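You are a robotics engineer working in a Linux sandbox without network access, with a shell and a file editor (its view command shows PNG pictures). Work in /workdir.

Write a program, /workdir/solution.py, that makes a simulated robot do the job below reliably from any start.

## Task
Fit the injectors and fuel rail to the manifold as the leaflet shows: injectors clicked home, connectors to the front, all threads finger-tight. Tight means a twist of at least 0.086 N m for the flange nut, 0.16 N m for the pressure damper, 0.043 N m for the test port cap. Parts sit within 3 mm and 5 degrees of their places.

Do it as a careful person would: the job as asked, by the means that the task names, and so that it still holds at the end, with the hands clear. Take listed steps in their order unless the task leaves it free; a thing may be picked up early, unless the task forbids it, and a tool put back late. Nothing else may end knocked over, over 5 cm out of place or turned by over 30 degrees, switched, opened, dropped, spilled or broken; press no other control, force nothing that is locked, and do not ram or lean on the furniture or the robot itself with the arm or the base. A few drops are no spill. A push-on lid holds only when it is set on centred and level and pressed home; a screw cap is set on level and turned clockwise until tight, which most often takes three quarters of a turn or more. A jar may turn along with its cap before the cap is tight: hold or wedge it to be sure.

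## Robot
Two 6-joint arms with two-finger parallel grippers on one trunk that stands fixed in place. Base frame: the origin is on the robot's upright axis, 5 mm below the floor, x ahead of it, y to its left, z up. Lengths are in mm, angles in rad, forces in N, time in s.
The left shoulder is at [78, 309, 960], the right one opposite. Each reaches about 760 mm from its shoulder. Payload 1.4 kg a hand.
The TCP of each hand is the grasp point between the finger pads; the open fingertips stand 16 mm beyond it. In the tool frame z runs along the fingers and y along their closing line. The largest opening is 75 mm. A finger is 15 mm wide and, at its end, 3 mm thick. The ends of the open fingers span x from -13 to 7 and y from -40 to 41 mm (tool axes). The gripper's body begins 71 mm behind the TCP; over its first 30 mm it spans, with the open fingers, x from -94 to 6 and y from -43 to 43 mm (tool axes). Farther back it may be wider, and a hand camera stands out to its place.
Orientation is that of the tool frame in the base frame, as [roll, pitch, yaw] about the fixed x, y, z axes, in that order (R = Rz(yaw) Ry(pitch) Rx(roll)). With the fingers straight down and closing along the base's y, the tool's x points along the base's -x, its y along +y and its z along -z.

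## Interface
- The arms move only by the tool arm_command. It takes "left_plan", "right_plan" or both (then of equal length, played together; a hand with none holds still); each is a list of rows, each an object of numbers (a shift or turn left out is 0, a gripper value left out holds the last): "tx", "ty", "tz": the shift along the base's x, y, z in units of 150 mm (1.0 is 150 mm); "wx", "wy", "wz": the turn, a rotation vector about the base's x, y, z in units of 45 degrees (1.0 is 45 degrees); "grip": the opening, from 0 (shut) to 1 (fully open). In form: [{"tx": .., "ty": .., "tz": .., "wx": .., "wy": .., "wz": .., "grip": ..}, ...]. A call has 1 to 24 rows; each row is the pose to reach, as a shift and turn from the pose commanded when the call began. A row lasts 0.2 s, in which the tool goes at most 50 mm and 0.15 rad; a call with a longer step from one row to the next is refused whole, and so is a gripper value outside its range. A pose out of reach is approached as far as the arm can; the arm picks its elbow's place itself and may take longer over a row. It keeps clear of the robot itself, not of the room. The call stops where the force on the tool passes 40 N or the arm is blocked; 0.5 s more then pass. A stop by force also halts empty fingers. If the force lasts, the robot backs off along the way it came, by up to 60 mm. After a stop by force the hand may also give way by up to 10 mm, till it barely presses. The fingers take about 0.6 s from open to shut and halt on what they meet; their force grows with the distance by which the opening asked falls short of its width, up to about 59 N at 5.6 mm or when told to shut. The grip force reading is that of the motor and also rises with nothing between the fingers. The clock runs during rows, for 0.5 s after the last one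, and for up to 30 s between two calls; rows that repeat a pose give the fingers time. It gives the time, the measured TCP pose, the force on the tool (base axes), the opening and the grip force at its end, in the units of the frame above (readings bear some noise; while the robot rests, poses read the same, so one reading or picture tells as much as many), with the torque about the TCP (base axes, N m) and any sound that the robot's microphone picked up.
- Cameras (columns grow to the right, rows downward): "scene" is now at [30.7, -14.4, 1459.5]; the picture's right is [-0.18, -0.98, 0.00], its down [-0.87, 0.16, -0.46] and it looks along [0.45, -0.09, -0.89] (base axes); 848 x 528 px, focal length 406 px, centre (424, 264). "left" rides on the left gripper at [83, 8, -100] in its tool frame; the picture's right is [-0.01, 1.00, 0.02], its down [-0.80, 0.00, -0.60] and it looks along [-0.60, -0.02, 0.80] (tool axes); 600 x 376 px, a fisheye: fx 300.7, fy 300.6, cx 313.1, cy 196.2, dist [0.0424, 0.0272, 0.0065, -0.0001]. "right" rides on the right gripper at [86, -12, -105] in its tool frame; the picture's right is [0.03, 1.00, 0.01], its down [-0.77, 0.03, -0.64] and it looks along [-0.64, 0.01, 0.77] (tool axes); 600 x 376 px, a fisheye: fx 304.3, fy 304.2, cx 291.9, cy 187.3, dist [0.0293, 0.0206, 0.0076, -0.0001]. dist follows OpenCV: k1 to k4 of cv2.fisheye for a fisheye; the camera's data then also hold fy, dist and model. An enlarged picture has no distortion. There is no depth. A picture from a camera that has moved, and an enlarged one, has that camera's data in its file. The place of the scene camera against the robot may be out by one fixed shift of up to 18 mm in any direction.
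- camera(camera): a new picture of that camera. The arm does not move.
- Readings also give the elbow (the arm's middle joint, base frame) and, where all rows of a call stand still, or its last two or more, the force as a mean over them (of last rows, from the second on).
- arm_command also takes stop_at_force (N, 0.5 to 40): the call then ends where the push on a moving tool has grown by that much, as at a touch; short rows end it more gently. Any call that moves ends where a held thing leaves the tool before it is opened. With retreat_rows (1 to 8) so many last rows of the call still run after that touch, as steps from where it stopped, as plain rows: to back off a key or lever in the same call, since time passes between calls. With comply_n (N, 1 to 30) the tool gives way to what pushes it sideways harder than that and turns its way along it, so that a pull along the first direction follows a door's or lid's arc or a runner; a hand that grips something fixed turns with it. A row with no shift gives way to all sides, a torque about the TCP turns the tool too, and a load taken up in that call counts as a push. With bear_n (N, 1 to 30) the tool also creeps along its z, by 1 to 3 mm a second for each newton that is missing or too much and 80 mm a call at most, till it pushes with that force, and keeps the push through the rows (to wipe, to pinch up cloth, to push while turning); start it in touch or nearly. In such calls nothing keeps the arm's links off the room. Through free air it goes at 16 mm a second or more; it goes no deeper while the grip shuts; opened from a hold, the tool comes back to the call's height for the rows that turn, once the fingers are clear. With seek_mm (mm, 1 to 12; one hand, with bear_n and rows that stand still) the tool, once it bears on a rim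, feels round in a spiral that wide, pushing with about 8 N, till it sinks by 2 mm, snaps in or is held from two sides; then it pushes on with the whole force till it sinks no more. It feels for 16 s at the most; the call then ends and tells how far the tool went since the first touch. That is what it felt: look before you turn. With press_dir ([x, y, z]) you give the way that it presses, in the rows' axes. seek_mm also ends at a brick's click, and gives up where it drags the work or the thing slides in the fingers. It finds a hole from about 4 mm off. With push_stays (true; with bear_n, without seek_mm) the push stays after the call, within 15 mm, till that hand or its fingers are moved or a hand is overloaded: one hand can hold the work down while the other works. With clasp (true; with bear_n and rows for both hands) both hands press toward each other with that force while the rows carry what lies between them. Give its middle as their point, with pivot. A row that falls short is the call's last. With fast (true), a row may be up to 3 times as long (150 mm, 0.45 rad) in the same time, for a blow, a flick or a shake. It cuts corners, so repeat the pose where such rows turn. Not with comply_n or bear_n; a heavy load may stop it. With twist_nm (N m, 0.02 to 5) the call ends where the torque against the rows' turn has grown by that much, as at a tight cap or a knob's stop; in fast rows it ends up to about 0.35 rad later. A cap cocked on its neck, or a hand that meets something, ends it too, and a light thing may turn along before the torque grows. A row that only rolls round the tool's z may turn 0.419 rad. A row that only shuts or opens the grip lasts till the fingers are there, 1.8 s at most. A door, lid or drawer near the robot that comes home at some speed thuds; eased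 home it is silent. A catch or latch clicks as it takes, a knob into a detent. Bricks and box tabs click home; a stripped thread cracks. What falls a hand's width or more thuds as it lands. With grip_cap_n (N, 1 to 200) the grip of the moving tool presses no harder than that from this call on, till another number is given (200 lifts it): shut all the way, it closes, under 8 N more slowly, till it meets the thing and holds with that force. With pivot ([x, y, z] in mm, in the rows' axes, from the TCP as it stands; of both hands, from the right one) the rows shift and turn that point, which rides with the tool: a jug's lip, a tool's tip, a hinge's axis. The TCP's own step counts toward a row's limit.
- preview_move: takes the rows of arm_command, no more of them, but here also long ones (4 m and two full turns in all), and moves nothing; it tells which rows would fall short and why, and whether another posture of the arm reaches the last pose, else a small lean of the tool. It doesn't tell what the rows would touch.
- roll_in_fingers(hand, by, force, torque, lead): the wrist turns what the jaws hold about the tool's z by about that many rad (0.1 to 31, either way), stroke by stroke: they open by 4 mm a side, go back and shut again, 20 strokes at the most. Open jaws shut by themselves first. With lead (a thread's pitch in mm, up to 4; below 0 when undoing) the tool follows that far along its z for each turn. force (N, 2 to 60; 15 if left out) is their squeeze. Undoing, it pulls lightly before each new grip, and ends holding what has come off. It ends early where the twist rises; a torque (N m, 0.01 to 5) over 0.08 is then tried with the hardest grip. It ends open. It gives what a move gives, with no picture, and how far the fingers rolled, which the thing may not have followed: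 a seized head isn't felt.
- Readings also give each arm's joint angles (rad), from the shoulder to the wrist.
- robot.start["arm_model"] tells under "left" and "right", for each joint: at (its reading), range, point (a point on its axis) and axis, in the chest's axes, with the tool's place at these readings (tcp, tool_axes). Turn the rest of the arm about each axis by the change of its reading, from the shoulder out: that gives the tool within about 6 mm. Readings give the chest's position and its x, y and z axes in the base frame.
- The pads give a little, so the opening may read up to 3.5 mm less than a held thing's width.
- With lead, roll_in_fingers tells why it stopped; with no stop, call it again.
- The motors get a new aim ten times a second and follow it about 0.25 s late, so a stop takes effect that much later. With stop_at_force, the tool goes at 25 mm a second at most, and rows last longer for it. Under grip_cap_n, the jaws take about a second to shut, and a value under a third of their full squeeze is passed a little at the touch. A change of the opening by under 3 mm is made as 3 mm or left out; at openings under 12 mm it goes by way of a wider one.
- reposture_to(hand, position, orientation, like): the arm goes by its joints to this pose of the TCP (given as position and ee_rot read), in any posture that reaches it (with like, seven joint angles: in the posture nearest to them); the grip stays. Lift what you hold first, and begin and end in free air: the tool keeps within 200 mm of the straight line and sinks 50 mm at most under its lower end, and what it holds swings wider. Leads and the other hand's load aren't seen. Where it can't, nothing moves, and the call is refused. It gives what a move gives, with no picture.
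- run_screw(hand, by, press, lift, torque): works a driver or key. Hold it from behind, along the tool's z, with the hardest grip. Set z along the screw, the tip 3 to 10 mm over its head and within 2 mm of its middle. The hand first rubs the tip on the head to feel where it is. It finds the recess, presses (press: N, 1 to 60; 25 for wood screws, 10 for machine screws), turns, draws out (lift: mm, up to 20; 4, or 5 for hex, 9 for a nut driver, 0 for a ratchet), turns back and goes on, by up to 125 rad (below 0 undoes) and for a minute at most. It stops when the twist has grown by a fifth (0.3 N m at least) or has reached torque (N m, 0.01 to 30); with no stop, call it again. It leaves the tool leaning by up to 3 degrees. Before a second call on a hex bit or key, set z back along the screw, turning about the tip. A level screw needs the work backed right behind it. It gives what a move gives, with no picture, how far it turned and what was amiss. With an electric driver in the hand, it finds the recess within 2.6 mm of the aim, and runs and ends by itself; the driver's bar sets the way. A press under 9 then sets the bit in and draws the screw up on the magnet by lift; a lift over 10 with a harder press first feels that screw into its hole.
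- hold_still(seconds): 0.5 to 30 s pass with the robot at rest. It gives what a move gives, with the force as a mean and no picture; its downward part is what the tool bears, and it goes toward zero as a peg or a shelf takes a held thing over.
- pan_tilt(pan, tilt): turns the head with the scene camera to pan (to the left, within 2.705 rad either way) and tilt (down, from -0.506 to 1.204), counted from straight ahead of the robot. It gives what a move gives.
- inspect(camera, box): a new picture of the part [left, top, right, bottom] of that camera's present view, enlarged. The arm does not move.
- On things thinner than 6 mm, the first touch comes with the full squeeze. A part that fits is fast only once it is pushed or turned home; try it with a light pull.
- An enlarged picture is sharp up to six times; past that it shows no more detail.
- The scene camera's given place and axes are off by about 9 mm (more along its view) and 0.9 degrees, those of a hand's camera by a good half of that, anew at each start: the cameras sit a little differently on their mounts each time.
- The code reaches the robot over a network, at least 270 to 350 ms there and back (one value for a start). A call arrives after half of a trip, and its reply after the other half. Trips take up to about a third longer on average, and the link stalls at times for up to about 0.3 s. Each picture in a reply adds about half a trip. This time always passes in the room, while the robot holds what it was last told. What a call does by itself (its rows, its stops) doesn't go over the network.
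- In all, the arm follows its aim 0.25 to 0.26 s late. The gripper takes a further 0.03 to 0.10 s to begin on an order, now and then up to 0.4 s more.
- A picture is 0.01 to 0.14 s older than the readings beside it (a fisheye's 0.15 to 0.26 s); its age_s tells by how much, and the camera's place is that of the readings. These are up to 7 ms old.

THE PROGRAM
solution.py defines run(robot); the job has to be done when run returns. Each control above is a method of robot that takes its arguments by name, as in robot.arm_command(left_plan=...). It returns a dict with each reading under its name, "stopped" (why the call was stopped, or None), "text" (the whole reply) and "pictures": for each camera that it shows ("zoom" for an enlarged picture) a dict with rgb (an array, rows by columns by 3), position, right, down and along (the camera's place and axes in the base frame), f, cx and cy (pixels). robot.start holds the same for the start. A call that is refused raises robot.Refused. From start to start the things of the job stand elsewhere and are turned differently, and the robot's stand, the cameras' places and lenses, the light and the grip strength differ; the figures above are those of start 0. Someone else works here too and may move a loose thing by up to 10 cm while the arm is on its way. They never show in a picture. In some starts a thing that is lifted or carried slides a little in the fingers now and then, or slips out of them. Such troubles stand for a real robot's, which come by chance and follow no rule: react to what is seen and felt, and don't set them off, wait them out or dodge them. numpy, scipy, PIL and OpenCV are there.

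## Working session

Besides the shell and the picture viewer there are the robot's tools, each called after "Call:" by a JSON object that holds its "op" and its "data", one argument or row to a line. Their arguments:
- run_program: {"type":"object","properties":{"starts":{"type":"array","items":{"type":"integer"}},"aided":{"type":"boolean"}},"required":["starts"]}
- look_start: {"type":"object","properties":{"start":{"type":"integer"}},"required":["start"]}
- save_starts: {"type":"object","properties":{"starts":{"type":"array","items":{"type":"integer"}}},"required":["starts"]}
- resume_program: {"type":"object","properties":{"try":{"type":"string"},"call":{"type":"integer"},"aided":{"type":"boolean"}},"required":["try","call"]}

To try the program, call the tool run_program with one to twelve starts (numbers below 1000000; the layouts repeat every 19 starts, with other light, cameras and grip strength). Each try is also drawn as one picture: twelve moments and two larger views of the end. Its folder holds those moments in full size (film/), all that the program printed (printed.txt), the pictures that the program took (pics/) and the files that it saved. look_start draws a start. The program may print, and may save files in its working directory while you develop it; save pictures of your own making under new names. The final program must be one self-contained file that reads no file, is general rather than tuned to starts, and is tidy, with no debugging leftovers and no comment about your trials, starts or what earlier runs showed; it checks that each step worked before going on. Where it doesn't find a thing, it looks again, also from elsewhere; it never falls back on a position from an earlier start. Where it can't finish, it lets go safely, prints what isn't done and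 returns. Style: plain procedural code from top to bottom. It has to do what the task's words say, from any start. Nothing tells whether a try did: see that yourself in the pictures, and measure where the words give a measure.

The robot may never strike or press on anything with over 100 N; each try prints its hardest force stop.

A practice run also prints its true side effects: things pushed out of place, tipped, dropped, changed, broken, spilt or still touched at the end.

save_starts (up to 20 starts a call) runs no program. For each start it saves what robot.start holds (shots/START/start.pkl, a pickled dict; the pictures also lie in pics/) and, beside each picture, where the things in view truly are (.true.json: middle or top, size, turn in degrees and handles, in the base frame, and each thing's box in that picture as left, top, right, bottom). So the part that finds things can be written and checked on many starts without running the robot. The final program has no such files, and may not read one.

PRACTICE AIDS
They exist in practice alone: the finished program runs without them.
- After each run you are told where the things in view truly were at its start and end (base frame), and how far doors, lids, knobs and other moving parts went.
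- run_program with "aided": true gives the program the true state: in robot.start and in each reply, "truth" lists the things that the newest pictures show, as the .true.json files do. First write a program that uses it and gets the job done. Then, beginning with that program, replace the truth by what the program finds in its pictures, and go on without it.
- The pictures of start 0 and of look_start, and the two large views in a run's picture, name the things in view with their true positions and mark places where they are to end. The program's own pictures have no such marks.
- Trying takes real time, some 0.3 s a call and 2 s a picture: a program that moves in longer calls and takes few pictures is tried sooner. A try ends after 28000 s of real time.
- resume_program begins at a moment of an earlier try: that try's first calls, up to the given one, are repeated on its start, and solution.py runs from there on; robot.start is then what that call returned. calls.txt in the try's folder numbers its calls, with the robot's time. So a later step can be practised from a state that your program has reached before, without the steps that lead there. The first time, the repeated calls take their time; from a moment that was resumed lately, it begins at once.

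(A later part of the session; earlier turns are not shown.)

```bash
cd /workdir && cat src/10_head.py src/20_shapes.py src/30_fit.py
```

```text
"""Fits the seals, injectors, spacers, fuel rail, nuts, cap and damper to the manifold.

Lengths are in mm. Places are given in the bench frame: its origin is on the bench under the middle
of the row of bosses, x points to the back of the manifold, y to the left and z up.
"""
from types import SimpleNamespace

import cv2
import numpy as np
from numpy.linalg import inv, norm
from scipy.spatial import ConvexHull
from scipy.spatial.transform import Rotation

DEG = np.pi / 180
UP = np.array([0, 0, 1.0])
SIDE = {'left': 1, 'right': -1}
W = SimpleNamespace()  # all that the program knows of the robot and the bench


class Trouble(Exception):
    """A step that did not work."""


# ---------------------------------------------------------------- frames

def unit(v):
    v = np.asarray(v, float)
    return v / (norm(v, axis=-1, keepdims=True) + 1e-12)


def about(axis, angle):
    """The turn about a coordinate axis by an angle, or by each of an array of angles."""
    i, j = (axis + 1) % 3, (axis + 2) % 3
    R = np.zeros(np.shape(angle) + (3, 3))
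    R[..., axis, axis] = 1
    R[..., i, i] = R[..., j, j] = np.cos(angle)
    R[..., j, i] = np.sin(angle)
    R[..., i, j] = -R[..., j, i]
    return R


def rx(angle):
    return about(0, angle)


def ry(angle):
    return about(1, angle)


def rz(angle):
    return about(2, angle)


def frame(p=(0, 0, 0), R=np.eye(3)):
    T = np.zeros(np.broadcast_shapes(np.shape(p)[:-1], np.shape(R)[:-2]) + (4, 4))
    T[..., :3, :3], T[..., :3, 3], T[..., 3, 3] = R, p, 1
    return T


def apply(T, P):
    """Points carried by a frame, or by each of an array of frames."""
    P = np.asarray(P, float)
    return P @ np.swapaxes(T[..., :3, :3], -1, -2) + (T[..., :3, 3] if P.ndim == 1 else T[..., None, :3, 3])


def twist(x, pivot=np.zeros(3)):
    """The motion that shifts pivot by x[:3] and turns about it by x[3:]."""
    R = Rotation.from_rotvec(x[3:]).as_matrix()
    return frame(pivot + np.asarray(x[:3]) - R @ pivot, R)


def untwist(T, pivot=np.zeros(3)):
    return np.r_[apply(T, pivot) - pivot, Rotation.from_matrix(T[:3, :3]).as_rotvec()]


def gap(A, B):
    """Shift and turn that take frame A to frame B."""
    return untwist(B @ inv(A), A[:3, 3])


def raised(T, height):
    return frame(UP * height) @ T


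def backed(T, by):
    return T @ frame((0, 0, -by))


def wrap(angle, period=2 * np.pi):
    return (angle + period / 2) % period - period / 2


def heading(v):
    return np.arctan2(v[1], v[0])


# ---------------------------------------------------------------- shapes: edges to be seen, and convex solids that hide them

def hull(points):
    points = np.reshape(points, (-1, 3))
    planes = ConvexHull(points, qhull_options='QJ').equations
    planes = planes[np.unique(np.round(planes[:, :3], 2) + 0.0, axis=0, return_index=True)[1]]
    middle = (points.min(0) + points.max(0)) / 2
    return planes, middle, norm(points - middle, axis=1).max()


def loft(rings, seen=True):
    """The shape through a stack of rings. An edge is its two ends and the normals of its two faces."""
    rings = np.array(rings, float)
    r = np.concatenate([rings[:1] * 0 + rings[0].mean(0), rings, rings[:1] * 0 + rings[-1].mean(0)])
    after = np.roll(r, -1, 1)
    face = unit(np.cross(after[1:] - r[:-1], r[1:] - after[:-1]))
    around = np.stack([r[1:-1], after[1:-1], face[:-1], face[1:]], 2)
    along = np.stack([r[1:-2], r[2:-1], np.roll(face, 1, 1)[1:-1], face[1:-1]], 2)
    edges = np.concatenate([around.reshape(-1, 4, 3), along.reshape(-1, 4, 3)])
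    few = rings[:, ::max(1, rings.shape[1] // 12)]
    solids = [hull(few[k:k + 2]) for k in range(len(rings) - 1) if norm(rings[k + 1].mean(0) - rings[k].mean(0)) > 1.2]
    return {'edges': edges if seen else edges[:0], 'solids': solids}


def lathe(profile, x=0, y=0, n=36, turn=0):
    """An upright round or n-sided shape, from pairs of radius and height."""
    a = turn + np.arange(n) * 2 * np.pi / n
    return loft([np.c_[x + r * np.cos(a), y + r * np.sin(a), z + 0 * a] for r, z in profile])


def slab(x0, x1, y0, y1, levels, corner=0.0, seen=True):
    """A box with round corners, from pairs of inset and height."""
    centres = [(x1 - corner, y1 - corner), (x0 + corner, y1 - corner), (x0 + corner, y0 + corner), (x1 - corner, y0 + corner)]
    steps = np.linspace(0, 1, 6) if corner else [0.5]
    rings = []
    for inset, z in levels:
        r = corner - inset if corner else -inset * 2 ** 0.5
        rings.append([(x + r * np.cos((k + s) * np.pi / 2), y + r * np.sin((k + s) * np.pi / 2), z)
                      for k, (x, y) in enumerate(centres) for s in steps])
    return loft(rings, seen)


def join(*shapes):
    return {'edges': np.concatenate([s['edges'] for s in shapes]), 'solids': sum([s['solids'] for s in shapes], [])}


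def moved(shape, T):
    edges = shape['edges'] @ T[:3, :3].T
    edges[:, :2] += T[:3, 3]
    back = inv(T)
    return {'edges': edges, 'solids': [(planes @ back, apply(T, middle), size) for planes, middle, size in shape['solids']]}


BOSSES = [132, 44, -44, -132]
BOSS_TOP, BOSS_FLOOR = 51.1, 47.4
STUDS = [(38, 88), (38, -88)]
POST_TOP, STUD_TOP = 103.4, 142.8
RACK_HOLES = [(x, 245) for x in (-51, -5, 41, 87)]
RAIL_STAND = (-106.2, -10, 5)


def manifold_shape():
    parts = [slab(-30.3, 109, -195.1, 195.1, [(0, 0), (0, 6.8), (0.5, 7.3)], 8.3),
             slab(-18, 58, -172, 172, [(0, 7.3), (0, 16.5), (1.6, 18.1)], 14.2),
             slab(92, 102.2, -161.3, 161.3, [(0, 23.5), (0, 69.7), (3, 72.8)]),
             slab(-71.3, 108.7, 226.7, 263.2, [(0, 0), (0.2, 23.5)], 5.3),
             slab(-126.5, -85.5, -92.9, 74.1, [(0, 0), (0, 1.8)])]
    a = np.arange(12) * np.pi / 6
    for y in BOSSES:
        parts.append(lathe([(15, 18.1), (15, 50.7), (14.6, BOSS_TOP), (12.2, BOSS_TOP), (11.1, 50.2)], 0, y))
        parts.append(moved(lathe([(15.6, 0), (15.6, 0.3)]), frame((102.2, y, 47.5), ry(np.pi / 2))))
        r = 30 - 18 * np.cos(a)
        runner = [np.c_[57 - r * np.cos(t), y + 18 * np.sin(a), 18 + r * np.sin(t)] for t in np.linspace(0, np.pi / 2, 4)]
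        parts.append(loft(runner + [runner[-1] + [35, 0, 0]], seen=False))
    for x, y, z in [(x, y, 7.3) for x in (-18.1, 97.4) for y in (-183, 183)] + [(-2.2, y, 18.1) for y in (-88, 0, 88)]:
        parts += [lathe([(7.4, z), (7.4, z + 1.3)], x, y, 24), lathe([(6.1, z + 1.3), (6.1, z + 5.2), (5.4, z + 6)], x, y, 6, np.pi / 2)]
    for x, y in STUDS:
        parts += [lathe([(14, 18.1), (10.6, 28.4), (9.9, POST_TOP)], x, y), lathe([(3.9, POST_TOP), (3.9, 141.8), (2.8, STUD_TOP)], x, y, 24)]
    return join(*parts)


def rail_shape():
    """Its origin is in the middle of the row of cups, at their lower rims."""
    def section(y, a, b, c):
        return [(x, y, 24.5 + z) for x, z in [(a, b - c), (a, c - b), (a - c, -b), (c - a, -b), (-a, c - b), (-a, b - c), (c - a, b), (a - c, b)]]
    parts = [loft([section(-158.1, 8, 7, 1.5), section(-155.1, 11, 10, 3), section(155.1, 11, 10, 3), section(158.1, 8, 7, 1.5)])]
    parts += [lathe([(10.9, 0), (10.9, 12.8)], 0, y) for y in BOSSES]
    a = np.linspace(-1.43, 1.43, 13)
    for x, y in STUDS:
        tab = [(11, y - 13.9)] + list(zip(x + 12 * np.cos(a), y + 12 * np.sin(a))) + [(11, y + 13.9)]
        hole = lathe([(4.6, 33.2), (4.6, 33.7)], x, y, 24)
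        parts += [loft([[(*p, z) for p in tab] for z in (28.9, 33.7)]), {'edges': hole['edges'][24:48], 'solids': []}]
    parts += [lathe([(9.55, 34.5), (9.55, 37.9)], 0, -136), lathe([(6.85, 37.9), (6.85, 45), (5.5, 46.3)], 0, -136),
              lathe([(6.4, 34.5), (6.4, 37.1)], 0, 130, 6), lathe([(3.9, 37.1), (3.9, 44.6), (2.9, 45.5)], 0, 130, 24)]
    inlet = join(lathe([(8, 158.1), (8, 164.4)], n=6), lathe([(4, 164.4), (4, 188.4)], n=24))
    return join(*parts, moved(inlet, frame((0, 0, 24.5), rx(-np.pi / 2))))


def injector_shape():
    """Its origin is the tip of the nozzle, and its connector points along x."""
    body = lathe([(3.9, 0), (4.9, 1.5), (4.9, 18.5), (10.4, 18.5), (10.4, 31.7), (10.6, 31.7), (10.6, 50.7), (9, 52.2), (6.25, 52.2),
                  (6.25, 64.6), (7, 64.6), (7, 67.3), (6.25, 67.3), (6.25, 70.7), (5.1, 72.4), (3, 72.4), (2.9, 72.2)])
    plug = join(slab(8, 17.5, -7.9, 7.9, [(0, -4.1), (0, 4.1)]), slab(17.5, 27.6, -7.3, 7.3, [(0, -4.85), (0, 4.85)]))
    return join(body, moved(plug, frame((0, 0, 35.9), ry(-0.484))))


def finger_shape(opening):
    """Both fingers, in the tool's frame."""
    sections = [(-55, 3.2, 24.2, -80), (-30, 1.8, 13.9, -45.5), (-12.4, 0.7, 6.6, -29.7), (4, 0, 3.8, -16.2), (16, 0, 1.7, -4.7)]
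    return join(*[loft([[(x, s * (opening / 2 + y), z) for x, y in [(7, inner), (7, outer), (back, (inner + outer) / 2), (back, inner)][::s]]
                        for z, inner, outer, back in sections]) for s in (-1, 1)])


MANIFOLD = manifold_shape()
PALM = hull([[x, y, z] for x in (9, -94) for y in (-80, 80) for z in (-53, -110)])
SHAPES = {
    'seal': lathe([(10.45, 0), (10.95, 0.5), (10.95, 11.25), (10.25, 11.95), (6.1, 11.95), (5.2, 11.05)]),
    'spacer': lathe([(9, 0), (9.4, 0.4), (9.4, 24.4), (8.7, 25.1), (5.5, 25.1), (4.5, 24.1)]),
    'cap': lathe([(7.35, 0), (7.35, 15), (6.65, 15.75)]),
    'nut': join(lathe([(8.7, 0), (8.7, 2.2)]), lathe([(7.5, 2.2), (7.5, 9.85), (6.7, 10.65)], n=6), lathe([(4.7, 10.55), (4.7, 10.65)], n=24)),
    'damper': join(lathe([(11.9, 0), (11.9, 13.2)], n=6),
                   lathe([(18, 13.2), (18, 19.8), (19.6, 19.8), (19.6, 23.3), (17.6, 23.8), (17.6, 33.3), (14.1, 37.4)])),
    'injector': injector_shape(),
    'rail': rail_shape()}
SIZES = {'seal': (11, 12), 'spacer': (9.4, 25.1), 'cap': (7.4, 15.8), 'nut': (8.7, 10.7), 'damper': (19.6, 37.4),
         'injector': (10.6, 72.4), 'rail': (11, 46.3)}  # radius and height


# ---------------------------------------------------------------- fitting shapes to pictures

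def project(pic, P):
    x, y, z = apply(inv(pic['T']), np.atleast_2d(P)).T
    if 'dist' in pic:
        r = np.hypot(x, y) + 1e-9
        t = np.arctan2(r, z)
        s = t * (1 + sum(k * t ** (2 * i + 2) for i, k in enumerate(pic['dist']))) / r
    else:
        s = 1 / np.maximum(z, 1e-3)
    return np.c_[pic['cx'] + pic['f'] * s * x, pic['cy'] + pic.get('fy', pic['f']) * s * y]


def rays(pic, uv):
    x, y = ((np.atleast_2d(uv) - [pic['cx'], pic['cy']]) / [pic['f'], pic.get('fy', pic['f'])]).T
    z = np.ones_like(x)
    if 'dist' in pic:
        t = r = np.hypot(x, y) + 1e-9
        for _ in range(10):
            t = r / (1 + sum(k * t ** (2 * i + 2) for i, k in enumerate(pic['dist'])))
        z = r / np.tan(t)
    return unit(np.c_[x, y, z]) @ pic['T'][:3, :3].T


def inside(pic, uv, margin=4):
    return np.all((uv > margin) & (uv < np.array(pic['rgb'].shape[1::-1]) - 1 - margin), axis=1)


def hidden(P, eye, solids):
    """Which points have a solid between them and the eye."""
    length = norm(eye - P, axis=1)
    way = (eye - P) / length[:, None]
    out = np.zeros(len(P), bool)
    for planes, middle, size in solids:
        to = middle - P
        along = (to * way).sum(1)
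        i = np.flatnonzero(~out & ((to ** 2).sum(1) - along ** 2 < size ** 2) & (along > -size))
        if len(i):
            height = P[i] @ planes[:, :3].T + planes[:, 3] + 0.25
            rate = way[i] @ planes[:, :3].T
            t = -height / np.where(abs(rate) < 1e-9, 1e-9, rate)
            enter = np.maximum(np.where(rate <= -1e-9, t, -1e9).max(1), 0.8)
            out[i] = enter < np.minimum(np.where(rate > -1e-9, t, 1e9).min(1), length[i])
    return out


def outline(shape, pic, blockers=(), spacing=4.0):
    """Points and tangents on those edges of a shape that the picture shows, a few pixels apart."""
    a, b, n1, n2 = shape['edges'].transpose(1, 0, 2)
    eye = pic['T'][:3, 3]
    view = unit(eye - (a + b) / 2)
    f1, f2 = (n1 * view).sum(1), (n2 * view).sum(1)
    i = np.flatnonzero((f1 * f2 < 0) | (((n1 * n2).sum(1) < 0.87) & (np.maximum(f1, f2) > 0)))
    pixels = norm(unit(a[i] - eye) - unit(b[i] - eye), axis=1) * pic['f']
    ends = np.cumsum(pixels)
    marks = np.arange(spacing / 2, ends[-1] if len(i) else 0, spacing)
    k = np.searchsorted(ends, marks)
    share, i = 1 - (ends[k] - marks) / pixels[k], i[k]
    P = a[i] + share[:, None] * (b[i] - a[i])
    keep = np.flatnonzero(inside(pic, project(pic, P)) & ((P - eye) @ pic['T'][:3, 2] > 5))
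    keep = keep[~hidden(P[keep], eye, shape['solids'] + list(blockers))]
    return P[keep], unit(b - a)[i[keep]]


def tones(pic):
    if 'tones' not in pic:
        pic['tones'] = cv2.GaussianBlur(np.log(pic['rgb'].astype(np.float32) + 20), (0, 0), 0.8)
    return pic['tones']


def lookup(image, uv):
    uv = uv.astype(np.float32)
    return cv2.remap(image, uv[..., 0], uv[..., 1], cv2.INTER_LINEAR, borderMode=cv2.BORDER_REPLICATE)


def linearise(pic, P, tangent, pivot):
    """Pixels, edge normals, and the pixels' rates of change with a shift and a turn about pivot."""
    uv = project(pic, P)
    D = np.stack([(project(pic, P + 0.01 * e) - uv) / 0.01 for e in np.eye(3)], 2)
    t = unit(np.einsum('nij,nj->ni', D, tangent))
    return uv, np.c_[-t[:, 1], t[:, 0]], np.concatenate([D, np.cross((P - pivot)[:, None], D)], 2)


def edge_peaks(pic, uv, normal, reach):
    """Offsets and strengths of the picture's edges across each edge point of a shape."""
    d = np.arange(-reach - 2, reach + 3)
    side = np.c_[normal[:, 1], -normal[:, 0]]
    strips = [lookup(tones(pic), uv[:, None] + d[:, None] * normal[:, None] + s * side[:, None]) for s in (-1.5, 0, 1.5)]
    mean = sum(strips) / 3
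    across = norm(mean[:, 2:] - mean[:, :-2], axis=2) / 2
    along = norm(strips[2] - strips[0], axis=2)[:, 2:-2] / 3
    low, mid, high = across[:, :-2], across[:, 1:-1], across[:, 2:]
    peak = (mid > low) & (mid >= high)
    offset = d[2:-2] + peak * (high - low) / (2 * np.maximum(2 * mid - low - high, 1e-6))
    return offset, peak * mid ** 2 / (mid ** 2 + 0.04 ** 2 + 6 * along ** 2)


def refine(shape, T, pics, prior, pivot, blockers=(), x=np.zeros(6)):
    """Fits the pose T of a shape to the edges in pictures. prior is the root of the covariance of its shift and turn about pivot."""
    for width in (3, 2, 1.3, 0.9):
        placed = moved(shape, twist(prior @ x, pivot) @ T)
        found = []
        for pic in pics:
            P, tangent = outline(placed, pic, blockers)
            if len(P):
                uv, normal, rate = linearise(pic, P, tangent, pivot + (prior @ x)[:3])
                found.append((np.einsum('ni,nij->nj', normal, rate) @ prior, *edge_peaks(pic, uv, normal, int(3 * width + 1))))
        if not found:
            return SimpleNamespace(T=T, quality=0.0, count=0, x=0 * x, spread=prior @ prior.T)
        J, offset, strength = map(np.concatenate, zip(*found))
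        step = 0 * x
        for _ in range(8):
            near = strength * np.exp(-0.5 * ((offset - (J @ step)[:, None]) / width) ** 2)
            weight = 1 / (near.sum(1) + 0.25) / (3 * width) ** 2
            normal = J.T @ (J * (weight * near.sum(1))[:, None]) + np.eye(6)
            step = np.linalg.solve(normal, J.T @ (weight * (near * offset).sum(1)) - x)
        x = x + step
    return SimpleNamespace(T=twist(prior @ x, pivot) @ T, quality=near.max(1).mean(), count=len(near), x=x, spread=prior @ inv(normal) @ prior.T)


def edge_maps(pic, shrink):
    """Edge strength in eight directions, in the picture made smaller by shrink."""
    key = ('maps', shrink)
    if key not in pic:
        small = cv2.GaussianBlur(cv2.resize(tones(pic), None, fx=1 / shrink, fy=1 / shrink, interpolation=cv2.INTER_AREA), (0, 0), 0.5)
        gx, gy = cv2.Sobel(small, -1, 1, 0) / 8, cv2.Sobel(small, -1, 0, 1) / 8
        xx, yy, xy = (gx * gx).sum(2), (gy * gy).sum(2), (gx * gy).sum(2)
        maps = []
        for a in np.arange(8) * np.pi / 8:
            across = xx * np.cos(a) ** 2 + yy * np.sin(a) ** 2 + xy * np.sin(2 * a)
            m = (across / (across + 0.05 ** 2 + 6 * (xx + yy - across))).astype(np.float32)
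            maps.append(cv2.GaussianBlur(m, (0, 0), 0.8) - 0.6 * cv2.GaussianBlur(m, (0, 0), 4))
        pic[key] = np.array(maps)
    return pic[key]


def search(shape, T, pics, prior, pivot, blockers=(), tries=3):
    """As refine, from a rough guess: samples poses, narrows them down from coarse to fine and refines the best few."""
    random = np.random.default_rng(0)
    placed, views = moved(shape, T), []
    for pic in pics:
        P, tangent = outline(placed, pic, blockers)
        if len(P) > 5:
            few = random.permutation(len(P))[:300]
            uv, normal, rate = linearise(pic, P[few], tangent[few], pivot)
            views.append((pic, uv, np.round(heading(normal.T) * 8 / np.pi).astype(int) % 8, rate @ prior))
    if not views:
        return refine(shape, T, pics, prior, pivot, blockers)
    rates = np.concatenate([view[3].reshape(-1, 6) for view in views])
    power, axes = np.linalg.eigh(2 * rates.T @ rates / len(rates))
    pixels = np.sqrt(np.maximum(power, 1e-9))
    X = random.normal(size=(3000, 6))
    for shrink in [s for s in (8, 4, 4, 2, 2, 1, 1) if s <= max(1, pixels.max() / 3)]:
        score = -0.004 * (X ** 2).sum(1)
        for pic, uv, turn, rate in views:
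            maps = edge_maps(pic, shrink)
            at = (((uv + 0.5).astype(np.float32) + (X @ rate.reshape(-1, 6).T).astype(np.float32).reshape(len(X), -1, 2)) / shrink).astype(int)
            score += maps[turn, np.clip(at[..., 1], 0, maps.shape[1] - 1), np.clip(at[..., 0], 0, maps.shape[2] - 1)].mean(1) / len(views)
        X, kept = X[np.argsort(-score)[:400]], []
        while len(X) and len(kept) < 25:
            kept.append(X[0])
            X = X[norm((X - X[0]) @ axes * pixels, axis=1) > 1.2 * shrink]
        kept = np.array(kept)
        scatter = (random.normal(size=(1500, 6)) * np.minimum(0.7 * shrink / pixels, 0.5)) @ axes.T
        X = np.r_[kept, kept[(random.random(1500) ** 2 * len(kept)).astype(int)] + scatter]
    starts = [kept[0]]
    for x in kept:
        if len(starts) < tries and norm((np.array(starts) - x) @ axes * pixels, axis=1).min() > 4:
            starts.append(x)
    return max([refine(shape, T, pics, prior, pivot, blockers, x) for x in starts], key=lambda fit: fit.quality)


def loose(mm, degrees, R=np.eye(3)):
    """A prior of so many mm and degrees along and about the axes R."""
    return np.kron(np.eye(2), R) @ np.diag(np.r_[np.ones(3) * mm, np.ones(3) * degrees * DEG])
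```

```bash
cd /workdir && cat src/40_arm.py src/50_move.py
```

```text
# ---------------------------------------------------------------- the arms and their calibration

JOINT_RANGE = np.array([[-2.583, 3.019], [-1.536, 2.059], [0.035, 3.054], [-1.536, 1.536], [0.035, 3.107], [-2.059, 2.059]])
MID_JOINTS = np.array([0, 0.7, 1.2, 1.2, 1.57, 0])
FOREARM = np.hypot(60, 245)
PLAY = 0.14 * DEG  # how far the arm trails the motor of its first joint, either way

# The state that the pictures teach: the bench's pose in the base frame, the scene camera's mount, and for each arm its joints'
# offsets, slopes and sag, a drift of the tool that is forgotten as the arm moves on, its camera's and its own mount, and how far
# it overreaches when it is stretched out.
BLOCK = {'left': slice(10, 48), 'right': slice(48, 86)}
DRIFT = np.r_[0.6, 0.6, 0.6, 0.13 * DEG, 0.13 * DEG, 0.13 * DEG]
ARM_MEAN = np.r_[np.zeros(12), np.array([0, 0.2, 1.5, 3, 3, 2]) * DEG / 1000, np.zeros(20)]
ARM_SPREAD = np.r_[np.array([0.6, 0.7, 0.7, 2.5, 2, 2]) * DEG, np.ones(6) * 0.2 * DEG, np.array([0, 0.7, 1, 2, 2, 2]) * DEG / 1000,
                   DRIFT, 5, 5, 9, np.ones(3) * 0.4 * DEG, 9, 4, 4, np.ones(3) * 0.35 * DEG, 4, 6]
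STATE_SPREAD = np.r_[40, 40, 25, 5 * DEG, 7, 7, 12, np.ones(3) * 0.7 * DEG, ARM_SPREAD, ARM_SPREAD]


def shoulder(hand):
    return np.array([60, 300 * SIDE[hand], 960.0])


def forward(hand, q):
    """The tool's frame in the base frame, and the lever of the hand's weight about each joint."""
    s, q = SIDE[hand], np.transpose(q)
    links = [(rz(-s * q[0]), (0, 0, -s), (20, 0, 0)), (ry(q[1]), (0, 1, 0), (0, 0, 264)), (ry(q[2]), (0, 1, 0), (-60, 0, 245)),
             (ry(q[3]), (0, 1, 0), (0, 0, 73.6)), (rx(s * (np.pi / 2 - q[4])), (-s, 0, 0), (0, 0, 0)), (rz(-s * q[5]), (0, 0, -s), (44, 0, 166.7))]
    p, R, points, axes = shoulder(hand), np.eye(3), [], []
    for turn, axis, link in links:
        points.append(p)
        axes.append(R @ axis)
        R = R @ turn
        p = p + R @ link
    weight = p + R @ [-30, 0, -80]
    return frame(p, R), np.stack([-np.cross(axis, weight - point)[..., 2] for axis, point in zip(axes, points)], -1)


def inverse(hand, T):
    """The joint angles for tool frames in the base frame; not numbers where they are out of reach."""
    s = SIDE[hand]
    x, y, z = np.moveaxis(apply(T, (-44, 0, -166.7)) - shoulder(hand), -1, 0)
    swing = np.arctan2(y, x)
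    ahead, left = (np.cos(a)[..., None] * T[..., 0, :3] + np.sin(a)[..., None] * T[..., 1, :3] for a in (swing, swing + np.pi / 2))
    pitch = np.arctan2(ahead[..., 2], T[..., 2, 2]) % (2 * np.pi)
    out, up = np.hypot(x, y) - 20 - 73.6 * np.sin(pitch), z - 73.6 * np.cos(pitch)
    bend = (out ** 2 + up ** 2 - 264 ** 2 - FOREARM ** 2) / (2 * 264 * FOREARM)
    bend = np.where(abs(bend) > 1, np.nan, bend)
    lift = np.arctan2(out, up) - np.arctan2(FOREARM * np.sqrt(1 - bend ** 2), 264 + FOREARM * bend)
    elbow = np.arccos(bend) + np.arctan2(60, 245)
    return np.stack([-s * swing, lift, elbow, pitch - lift - elbow, np.pi / 2 + s * np.arcsin(np.clip(left[..., 2], -1, 1)),
                     -s * np.arctan2(left[..., 0], left[..., 1])], -1)


def joints(hand):
    """The joint readings, the first of them as finely as the pose tells it."""
    q = np.delete(np.array(W.reading[hand + '_joint angles'], float), 2)
    wrist = apply(read_pose(hand), (-44, 0, -166.7)) - shoulder(hand)
    return np.r_[q[0] + wrap(-SIDE[hand] * heading(wrist) - q[0], np.pi), q[1:]]


def read_pose(hand):
    return frame(W.reading[hand + '_position'], Rotation.from_euler('xyz', W.reading[hand + '_ee_rot']).as_matrix())


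def opening(hand):
    return W.reading[hand + '_gripper_width']


def bench(x=None):
    x = W.x if x is None else x
    return frame(x[:3], rz(x[3]))


def footing(hand, x):
    """The base frame as an arm has it, in the bench frame."""
    return inv(bench(x)) @ twist(x[BLOCK[hand]][30:36], shoulder(hand))


def joint_errors(hand, q, x):
    offset, slope, sag = x[BLOCK[hand]][:18].reshape(3, 6)
    return offset + slope * (q - MID_JOINTS) + sag * forward(hand, q)[1]


def stretched(q):
    return np.clip((0.85 - q[..., 2]) / 0.35, 0, 1.1)


def overreach(hand, swing, x):
    """How much farther than it should an arm reaches with its elbow straight, and which way."""
    return x[BLOCK[hand]][36] + x[BLOCK[hand]][37] * (swing - 0.5), rz(-SIDE[hand] * swing) @ [1, 0, 0.15]


def tool_at(hand, q, x):
    """Where the tool truly is at the joint readings q, under the state x."""
    amount, way = overreach(hand, q[..., 0], x)
    return footing(hand, x) @ frame((stretched(q) * amount)[..., None] * way) @ forward(hand, q + joint_errors(hand, q, x))[0] @ twist(x[BLOCK[hand]][18:24])


def tool(hand, x=None):
    """Where the tool truly is now; the pose reads finer than the joints do."""
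    q = joints(hand)
    return tool_at(hand, q + np.eye(6)[0] * W.slack[hand], W.x if x is None else x) @ inv(forward(hand, q)[0]) @ read_pose(hand)


def rough_joints(hand, T):
    """About the joint readings for each of the poses T; not numbers where they are out of reach."""
    T = inv(footing(hand, W.x)) @ T
    amount, way = overreach(hand, inverse(hand, T)[..., 0], W.x)
    return inverse(hand, frame(np.maximum(0, -amount)[..., None] * way) @ T) - joint_errors(hand, MID_JOINTS, W.x)


def joints_for(hand, T):
    """The joint readings at which the tool is truly at T."""
    q = rough_joints(hand, T)
    if np.isnan(q).any():
        raise Trouble('a pose is out of reach')
    for _ in range(3):
        here, *near = tool_at(hand, q + 1e-5 * np.eye(7, 6, -1), W.x)
        q = q + np.clip(np.linalg.solve(np.array([gap(here, pose) for pose in near]).T / 1e-5, gap(here, T)), -0.1, 0.1)
        q[2] = max(q[2], 0.36)
    return q


def mount(hand, x=None):
    return W.mounts[hand] @ twist((W.x if x is None else x)[BLOCK[hand]][24:30])


def eye(camera, x=None):
    x = W.x if x is None else x
    return inv(bench(x)) @ W.head @ twist(x[4:10]) if camera == 'scene' else tool(camera, x) @ mount(camera, x)


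def stated_pose(pic):
    return frame(pic['position'], Rotation.from_matrix(np.c_[pic['right'], pic['down'], pic['along']]).as_matrix())


def command(name, **arguments):
    """Calls the robot, keeps its readings and forgets as much of each tool's drift as its move calls for."""
    before = {hand: joints(hand) for hand in SIDE}
    force = {hand: np.array(W.reading[hand + '_ft_force']) for hand in SIDE}
    W.reading = {**W.reading, **getattr(W.robot, name)(**arguments)}
    for hand in SIDE:
        W.slack[hand] = np.clip(W.slack[hand] - joints(hand)[0] + before[hand][0], -PLAY, PLAY)
        if hand + '_plan' in arguments or arguments.get('hand') == hand:
            far = np.exp(-norm(joints(hand) - before[hand]) / 0.8)
            load = norm(W.reading[hand + '_ft_force'] - force[hand])
            kept = 0.75 * far
            drift = np.arange(len(W.x))[BLOCK[hand]][18:24]
            W.x[drift] *= far
            W.P[drift] *= kept
            W.P[:, drift] *= kept
            W.P[drift, drift] += ((1 - kept ** 2) * (1 + 3 * stretched(joints(hand))) + (load / 6) ** 2) * DRIFT ** 2
    return W.reading


def snap(camera, point=None, span=0):
    """A picture, enlarged to span mm around point if one is given."""
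    if point is None:
        pic = command('camera', camera=camera)['pictures'][camera]
    else:
        lens, T = W.lenses[camera], eye(camera)
        size = np.array(lens['rgb'].shape[1::-1])
        half = np.clip(lens['f'] * span / norm(point - T[:3, 3]), 60, size[1]) / 2 * np.array([size[0] / size[1] if camera == 'scene' else 1, 1])
        middle = np.clip(project({**lens, 'T': T}, point)[0], half, size - half)
        pic = command('inspect', camera=camera, box=[int(v) for v in np.r_[middle - half, middle + half]])['pictures']['zoom']
    if camera in SIDE:  # a joint may have crept since the last move
        T = stated_pose(pic) @ inv(W.mounts[camera])
        W.reading[camera + '_position'], W.reading[camera + '_ee_rot'] = T[:3, 3], Rotation.from_matrix(T[:3, :3]).as_euler('xyz')
    return {**pic, 'T': eye(camera)}


def learn(where, shape, pic, pivot, blockers, least=0.3):
    """Updates the state from a picture of a shape; where(x) is the camera's pose in the shape's frame under the state x."""
    seen_from = where(W.x)
    steps = np.diag(STATE_SPREAD * 1e-4 + 1e-12)
    J = np.array([untwist(seen_from @ inv(where(W.x + step)), pivot) / step.sum() for step in steps]).T
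    S = J @ W.P @ J.T + loose(0.1, 0.02) ** 2
    fit = search(shape, np.eye(4), [{**pic, 'T': seen_from}], np.linalg.cholesky(S), pivot, blockers)
    good = fit.quality > least and fit.count > 60 and norm(fit.x) < 7
    DEBUG('learn', fit, pivot, good)
    if good:
        gain = W.P @ J.T @ inv(S)
        for _ in range(3):
            W.x = W.x + gain @ untwist(fit.T @ where(W.x) @ inv(seen_from), pivot)
        W.P = W.P - gain @ (S - fit.spread) @ gain.T
    return good


def own_hand(hand):
    """The solids of a hand, which hide things from its camera."""
    solids = finger_shape(opening(hand) - 1)['solids'] + finger_shape(opening(hand) + 2)['solids'] + [PALM]
    return moved({'edges': np.zeros((0, 4, 3)), 'solids': solids}, tool(hand))['solids']


# ---------------------------------------------------------------- room to move

# Upright prisms with round corners: middle x and y, half lengths of the inner rectangle, radius of the corners, top.
FIXED = np.array([(39, 0, 70, 195, 0, 14), (20, 0, 38, 172, 0, 25), (97, 0, 5, 161, 0, 73), (18.7, 245, 90, 18.3, 0, 23.5), (-106, -10, 17, 80, 0, 42)]
                 + [row for y in BOSSES for row in [(0, y, 0, 0, 15, BOSS_TOP), (68, y, 24, 0, 18, 67), (45, y, 0, 0, 18, 55)]]
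                 + [row for x, y in STUDS for row in [(x, y, 0, 0, 10.5, POST_TOP), (x, y, 0, 0, 4, STUD_TOP)]])
# Upright posts that cover a part: a point of the part, a radius, and how far the top is over that point.
POSTS = {kind: [(0, 0, height / 2, radius, height / 2)] for kind, (radius, height) in SIZES.items()}
POSTS['injector'] = [(0, 0, 8, 8, 5), (0, 0, 26, 10.6, 10.6), (0, 0, 42, 10.6, 10.6), (0, 0, 56, 7, 7), (0, 0, 66, 7, 7), (18, 0, 45, 9, 8)]
POSTS['rail'] = ([(0, y, 24.5, 12, 10) for y in range(-150, 151, 12)] + [(x, y, 31, 13, 3) for x in (22, 38) for y in (-88, 88)]
                 + [(0, -136, 40, 7, 6.5), (0, 130, 40, 4, 6), (0, 168, 24.5, 8, 8), (0, 182, 24.5, 7, 5)])


def obstacles(without=()):
    rows = []
    for part in W.parts:
        if part.T is not None and not any(part is other for other in without):
            for *point, radius, over in POSTS[part.kind]:
                x, y, z = apply(part.T, point)
                if part.T[2, 2] < 0.9 and part.kind != 'injector':
                    radius, over = np.hypot(radius, over), radius
                rows.append((x, y, 0, 0, radius, z + over))
    return np.r_[FIXED, np.reshape(rows, (-1, 6))]


def hand_points(width):
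    """Points on a hand, in the tool's frame, each with the room that it is to be given."""
    points = []
    for z in [16, 12, 8, 3, -3, -10, -18, -26, -35, -45, -55]:
        back, outer = np.interp(z, [-55, -30, -12, 16], [-80, -46, -30, -5]), np.interp(z, [-55, -12, 16], [24, 6.6, 2])
        for x in np.linspace(back, 7, 3 + int((16 - z) / 9)):
            points += [(x, s * (width / 2 + y), z, max(0, 5 - z) / 15) for s in (-1, 1) for y in (0, outer)]
    points += [(x, y, -68, 6) for x in np.linspace(-94, 6, 8) for y in np.linspace(-1, 1, 9) * max(43, width / 2 + 25)]
    points += [(x, y, z, 6) for x in (-94, 6) for y in np.linspace(-50, 50, 6) for z in (-85, -105)]
    points += [(x, y, z, 6) for x in (64, 84, 106) for y in (-30, -10, 10, 30) for z in (-84, -104, -126)]
    points += [(x, y, z, 8) for x in (-84, -4, 35) for y in (-30, 0, 30) for z in (-120, -150, -185)]
    return np.array(points)


def clearance(points, T, things):
    """How much more room than they need the points have, when carried by each of the frames T."""
    P = apply(T, points[:, :3])
    x, y, z = np.moveaxis(P, -1, 0).reshape(3, -1)
    based = apply(bench(), P).reshape(-1, 3)
    room = np.minimum(np.minimum(z, 30), np.maximum(np.maximum(based[:, 0] - 160, based[:, 2] - 900), abs(based[:, 1]) - 470))
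    for mx, my, hx, hy, radius, top in things:
        i = np.flatnonzero((z < top + 30) & (abs(x - mx) < hx + radius + 30) & (abs(y - my) < hy + radius + 30))
        aside, above = np.hypot(np.maximum(abs(x[i] - mx) - hx, 0), np.maximum(abs(y[i] - my) - hy, 0)) - radius, z[i] - top
        room[i] = np.minimum(room[i], np.where((aside > 0) & (above > 0), np.hypot(aside, above), np.maximum(aside, above)))
    return (room.reshape(P.shape[:-1]) - points[:, 3]).min(-1)


def strain(hand, T):
    """How awkward each of the poses T is for an arm: 0 is easy, infinite is out of reach."""
    q = rough_joints(hand, T)
    spare = np.minimum(q - JOINT_RANGE[:, 0], JOINT_RANGE[:, 1] - q) - [0.1, 0.1, 0.45, 0.06, 0.3, 0.06]
    cost = (np.maximum(0, 1 - spare / 0.4) ** 2).sum(-1) + 0.3 * (q[..., 4] - np.pi / 2) ** 2
    return np.where(np.all(spare > 0, axis=-1), cost, np.inf)


# ---------------------------------------------------------------- moving

def row(step, width=None):
    values = dict(zip(['tx', 'ty', 'tz', 'wx', 'wy', 'wz'], map(float, np.r_[step[:3] / 150, step[3:] / (np.pi / 4)])))
    return values if width is None else {**values, 'grip': float(np.clip(width / 75, 0, 1))}


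def follow(hand, path, width=None, **options):
    """Takes a hand through a list of joint readings."""
    poses = [read_pose(hand)] + [forward(hand, q)[0] for q in path]
    for k in range(0, len(path), 24):
        rows = [row(gap(poses[k], T), width) for T in poses[k + 1:k + 25]]
        if command('arm_command', **{hand + '_plan': rows}, **options)['stopped']:
            return False
    return True


def nudge(hand, step, rows=1, width=None, **options):
    """Shifts and turns a hand by a step given in the bench's axes."""
    step = np.kron(np.eye(2), bench()[:3, :3]) @ np.r_[step, np.zeros(6 - len(step))]
    rows = max(rows, int(np.ceil(norm(step[:3]) / 45)), int(np.ceil(norm(step[3:]) / 0.14)))
    return command('arm_command', **{hand + '_plan': [row(step * k / rows, width) for k in range(1, rows + 1)]}, **options)


def glide(hand, T, within=2.0, width=None, speed=25, **options):
    """Takes a hand straight to T, and goes after what it falls short by. Tells whether nothing stopped it."""
    for attempt in range(4):
        q, short = joints_for(hand, T), gap(tool(hand), T)
        if attempt and max(norm(short[:3]), 100 * norm(short[3:]) - 1) < within:
            break
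        swing = q[0] - W.slack[hand] - joints(hand)[0]
        q[0] += np.sign(swing) * PLAY if abs(swing) > PLAY / 3 else -W.slack[hand]
        step = gap(read_pose(hand), forward(hand, q)[0])
        rows = int(np.clip(np.ceil(max(norm(step[:3]) / speed, norm(step[3:]) / 0.12)), 1, 24))
        if command('arm_command', **{hand + '_plan': [row(step * k / rows, width) for k in range(1, rows + 1)]}, **options)['stopped']:
            return False
    return True


def between(hand, q0, q1):
    """Joint readings from q0 to q1, a row's way apart."""
    count = 1
    while True:
        path = np.linspace(q0, q1, count + 1)
        poses = forward(hand, path)[0]
        steps = inv(poses[:-1]) @ poses[1:]
        longest = max(norm(steps[:, :3, 3], axis=1).max() / 42, Rotation.from_matrix(steps[:, :3, :3]).magnitude().max() / 0.135)
        if longest <= 1:
            return list(path[1:])
        count = int(np.ceil(count * longest))


def carried_points(hand, width):
    points = hand_points(width)
    if W.held[hand]:
        corners = apply(W.held[hand].in_hand, SHAPES[W.held[hand].kind]['edges'][::9, 0])
        points = np.r_[points, np.c_[corners, np.zeros(len(corners))]]
    return points


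def ways_up(hand, q, height):
    """Lists of joint readings that take a hand from q up to a height: straight, toward its shoulder, or first back along its fingers."""
    T = tool_at(hand, q, W.x)
    if T[2, 3] >= height:
        yield [q]
    inward = unit((apply(inv(bench()), shoulder(hand)) - T[:3, 3]) * [1, 1, 0])
    for back in (0, 40, 80):
        for nearer in (0, 30, 70):
            stops = [backed(T, back), frame(UP * max(0, height - backed(T, back)[2, 3]) + inward * nearer) @ backed(T, back)]
            if strain(hand, np.array(stops)).max() < np.inf:
                yield [q] + [joints_for(hand, stop) for stop in stops[0 if back else 1:]]


def route(hand, q0, q1, points):
    """Joint readings that take the points on a hand from q0 to q1, over the things in their way."""
    things, ends = obstacles(), tool_at(hand, np.array([q0, q1]), W.x)
    spare = clearance(points, ends, things)

    def free(stops, margin):
        poses = tool_at(hand, np.concatenate([stops[:1]] + [np.linspace(a, b, 3 * len(between(hand, a, b)) + 1) for a, b in zip(stops, stops[1:])]), W.x)
        needed = np.min(spare - 1 + norm(poses[:, None, :3, 3] - ends[:, :3, 3], axis=2) * margin / 110, axis=1)
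        return np.all(clearance(points, poses, things) >= np.minimum(needed, margin))

    for margin in (14, 7, 2):
        for height in (0, 90, 130, 170, 210, 250, 290):
            out, back = (next((way for way in ways_up(hand, q, height) if free(way, margin)), None) for q in (q0, q1))
            if out and back and free([out[-1], back[-1]], margin):
                stops = out + back[::-1]
                return sum([between(hand, a, b) + [b] for a, b in zip(stops, stops[1:])], [])[:-1]
    raise Trouble('no free way for the arm')


def travel(hand, goal, width=None):
    """Takes a hand to the frame or joint readings goal."""
    points = carried_points(hand, max(opening(hand), width or 0))
    if not follow(hand, route(hand, joints(hand), goal if goal.ndim == 1 else joints_for(hand, goal), points), width):
        raise Trouble('the arm was stopped on its way')


def park(hand):
    """Folds an arm away, out to its side."""
    q = inverse(hand, frame((130, 550 * SIDE[hand], 1030), rz(1.3 * SIDE[hand]) @ DOWN))
    if norm(joints(hand) - q) > 0.1:
        travel(hand, q)


def set_jaws(hand, width, force=200):
    return command('arm_command', **{hand + '_plan': [row(np.zeros(6), width)]}, grip_cap_n=force)


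DOWN = np.diag([-1.0, 1, -1])
PAD = np.array([2.5, 0, 12])  # the point between the fingertips that a part is held at


def pointing(azimuth, tilt):
    """The tool's axes with the fingers closing level, and leaning out toward azimuth by tilt."""
    return rz(azimuth) @ ry(-tilt) @ DOWN
```

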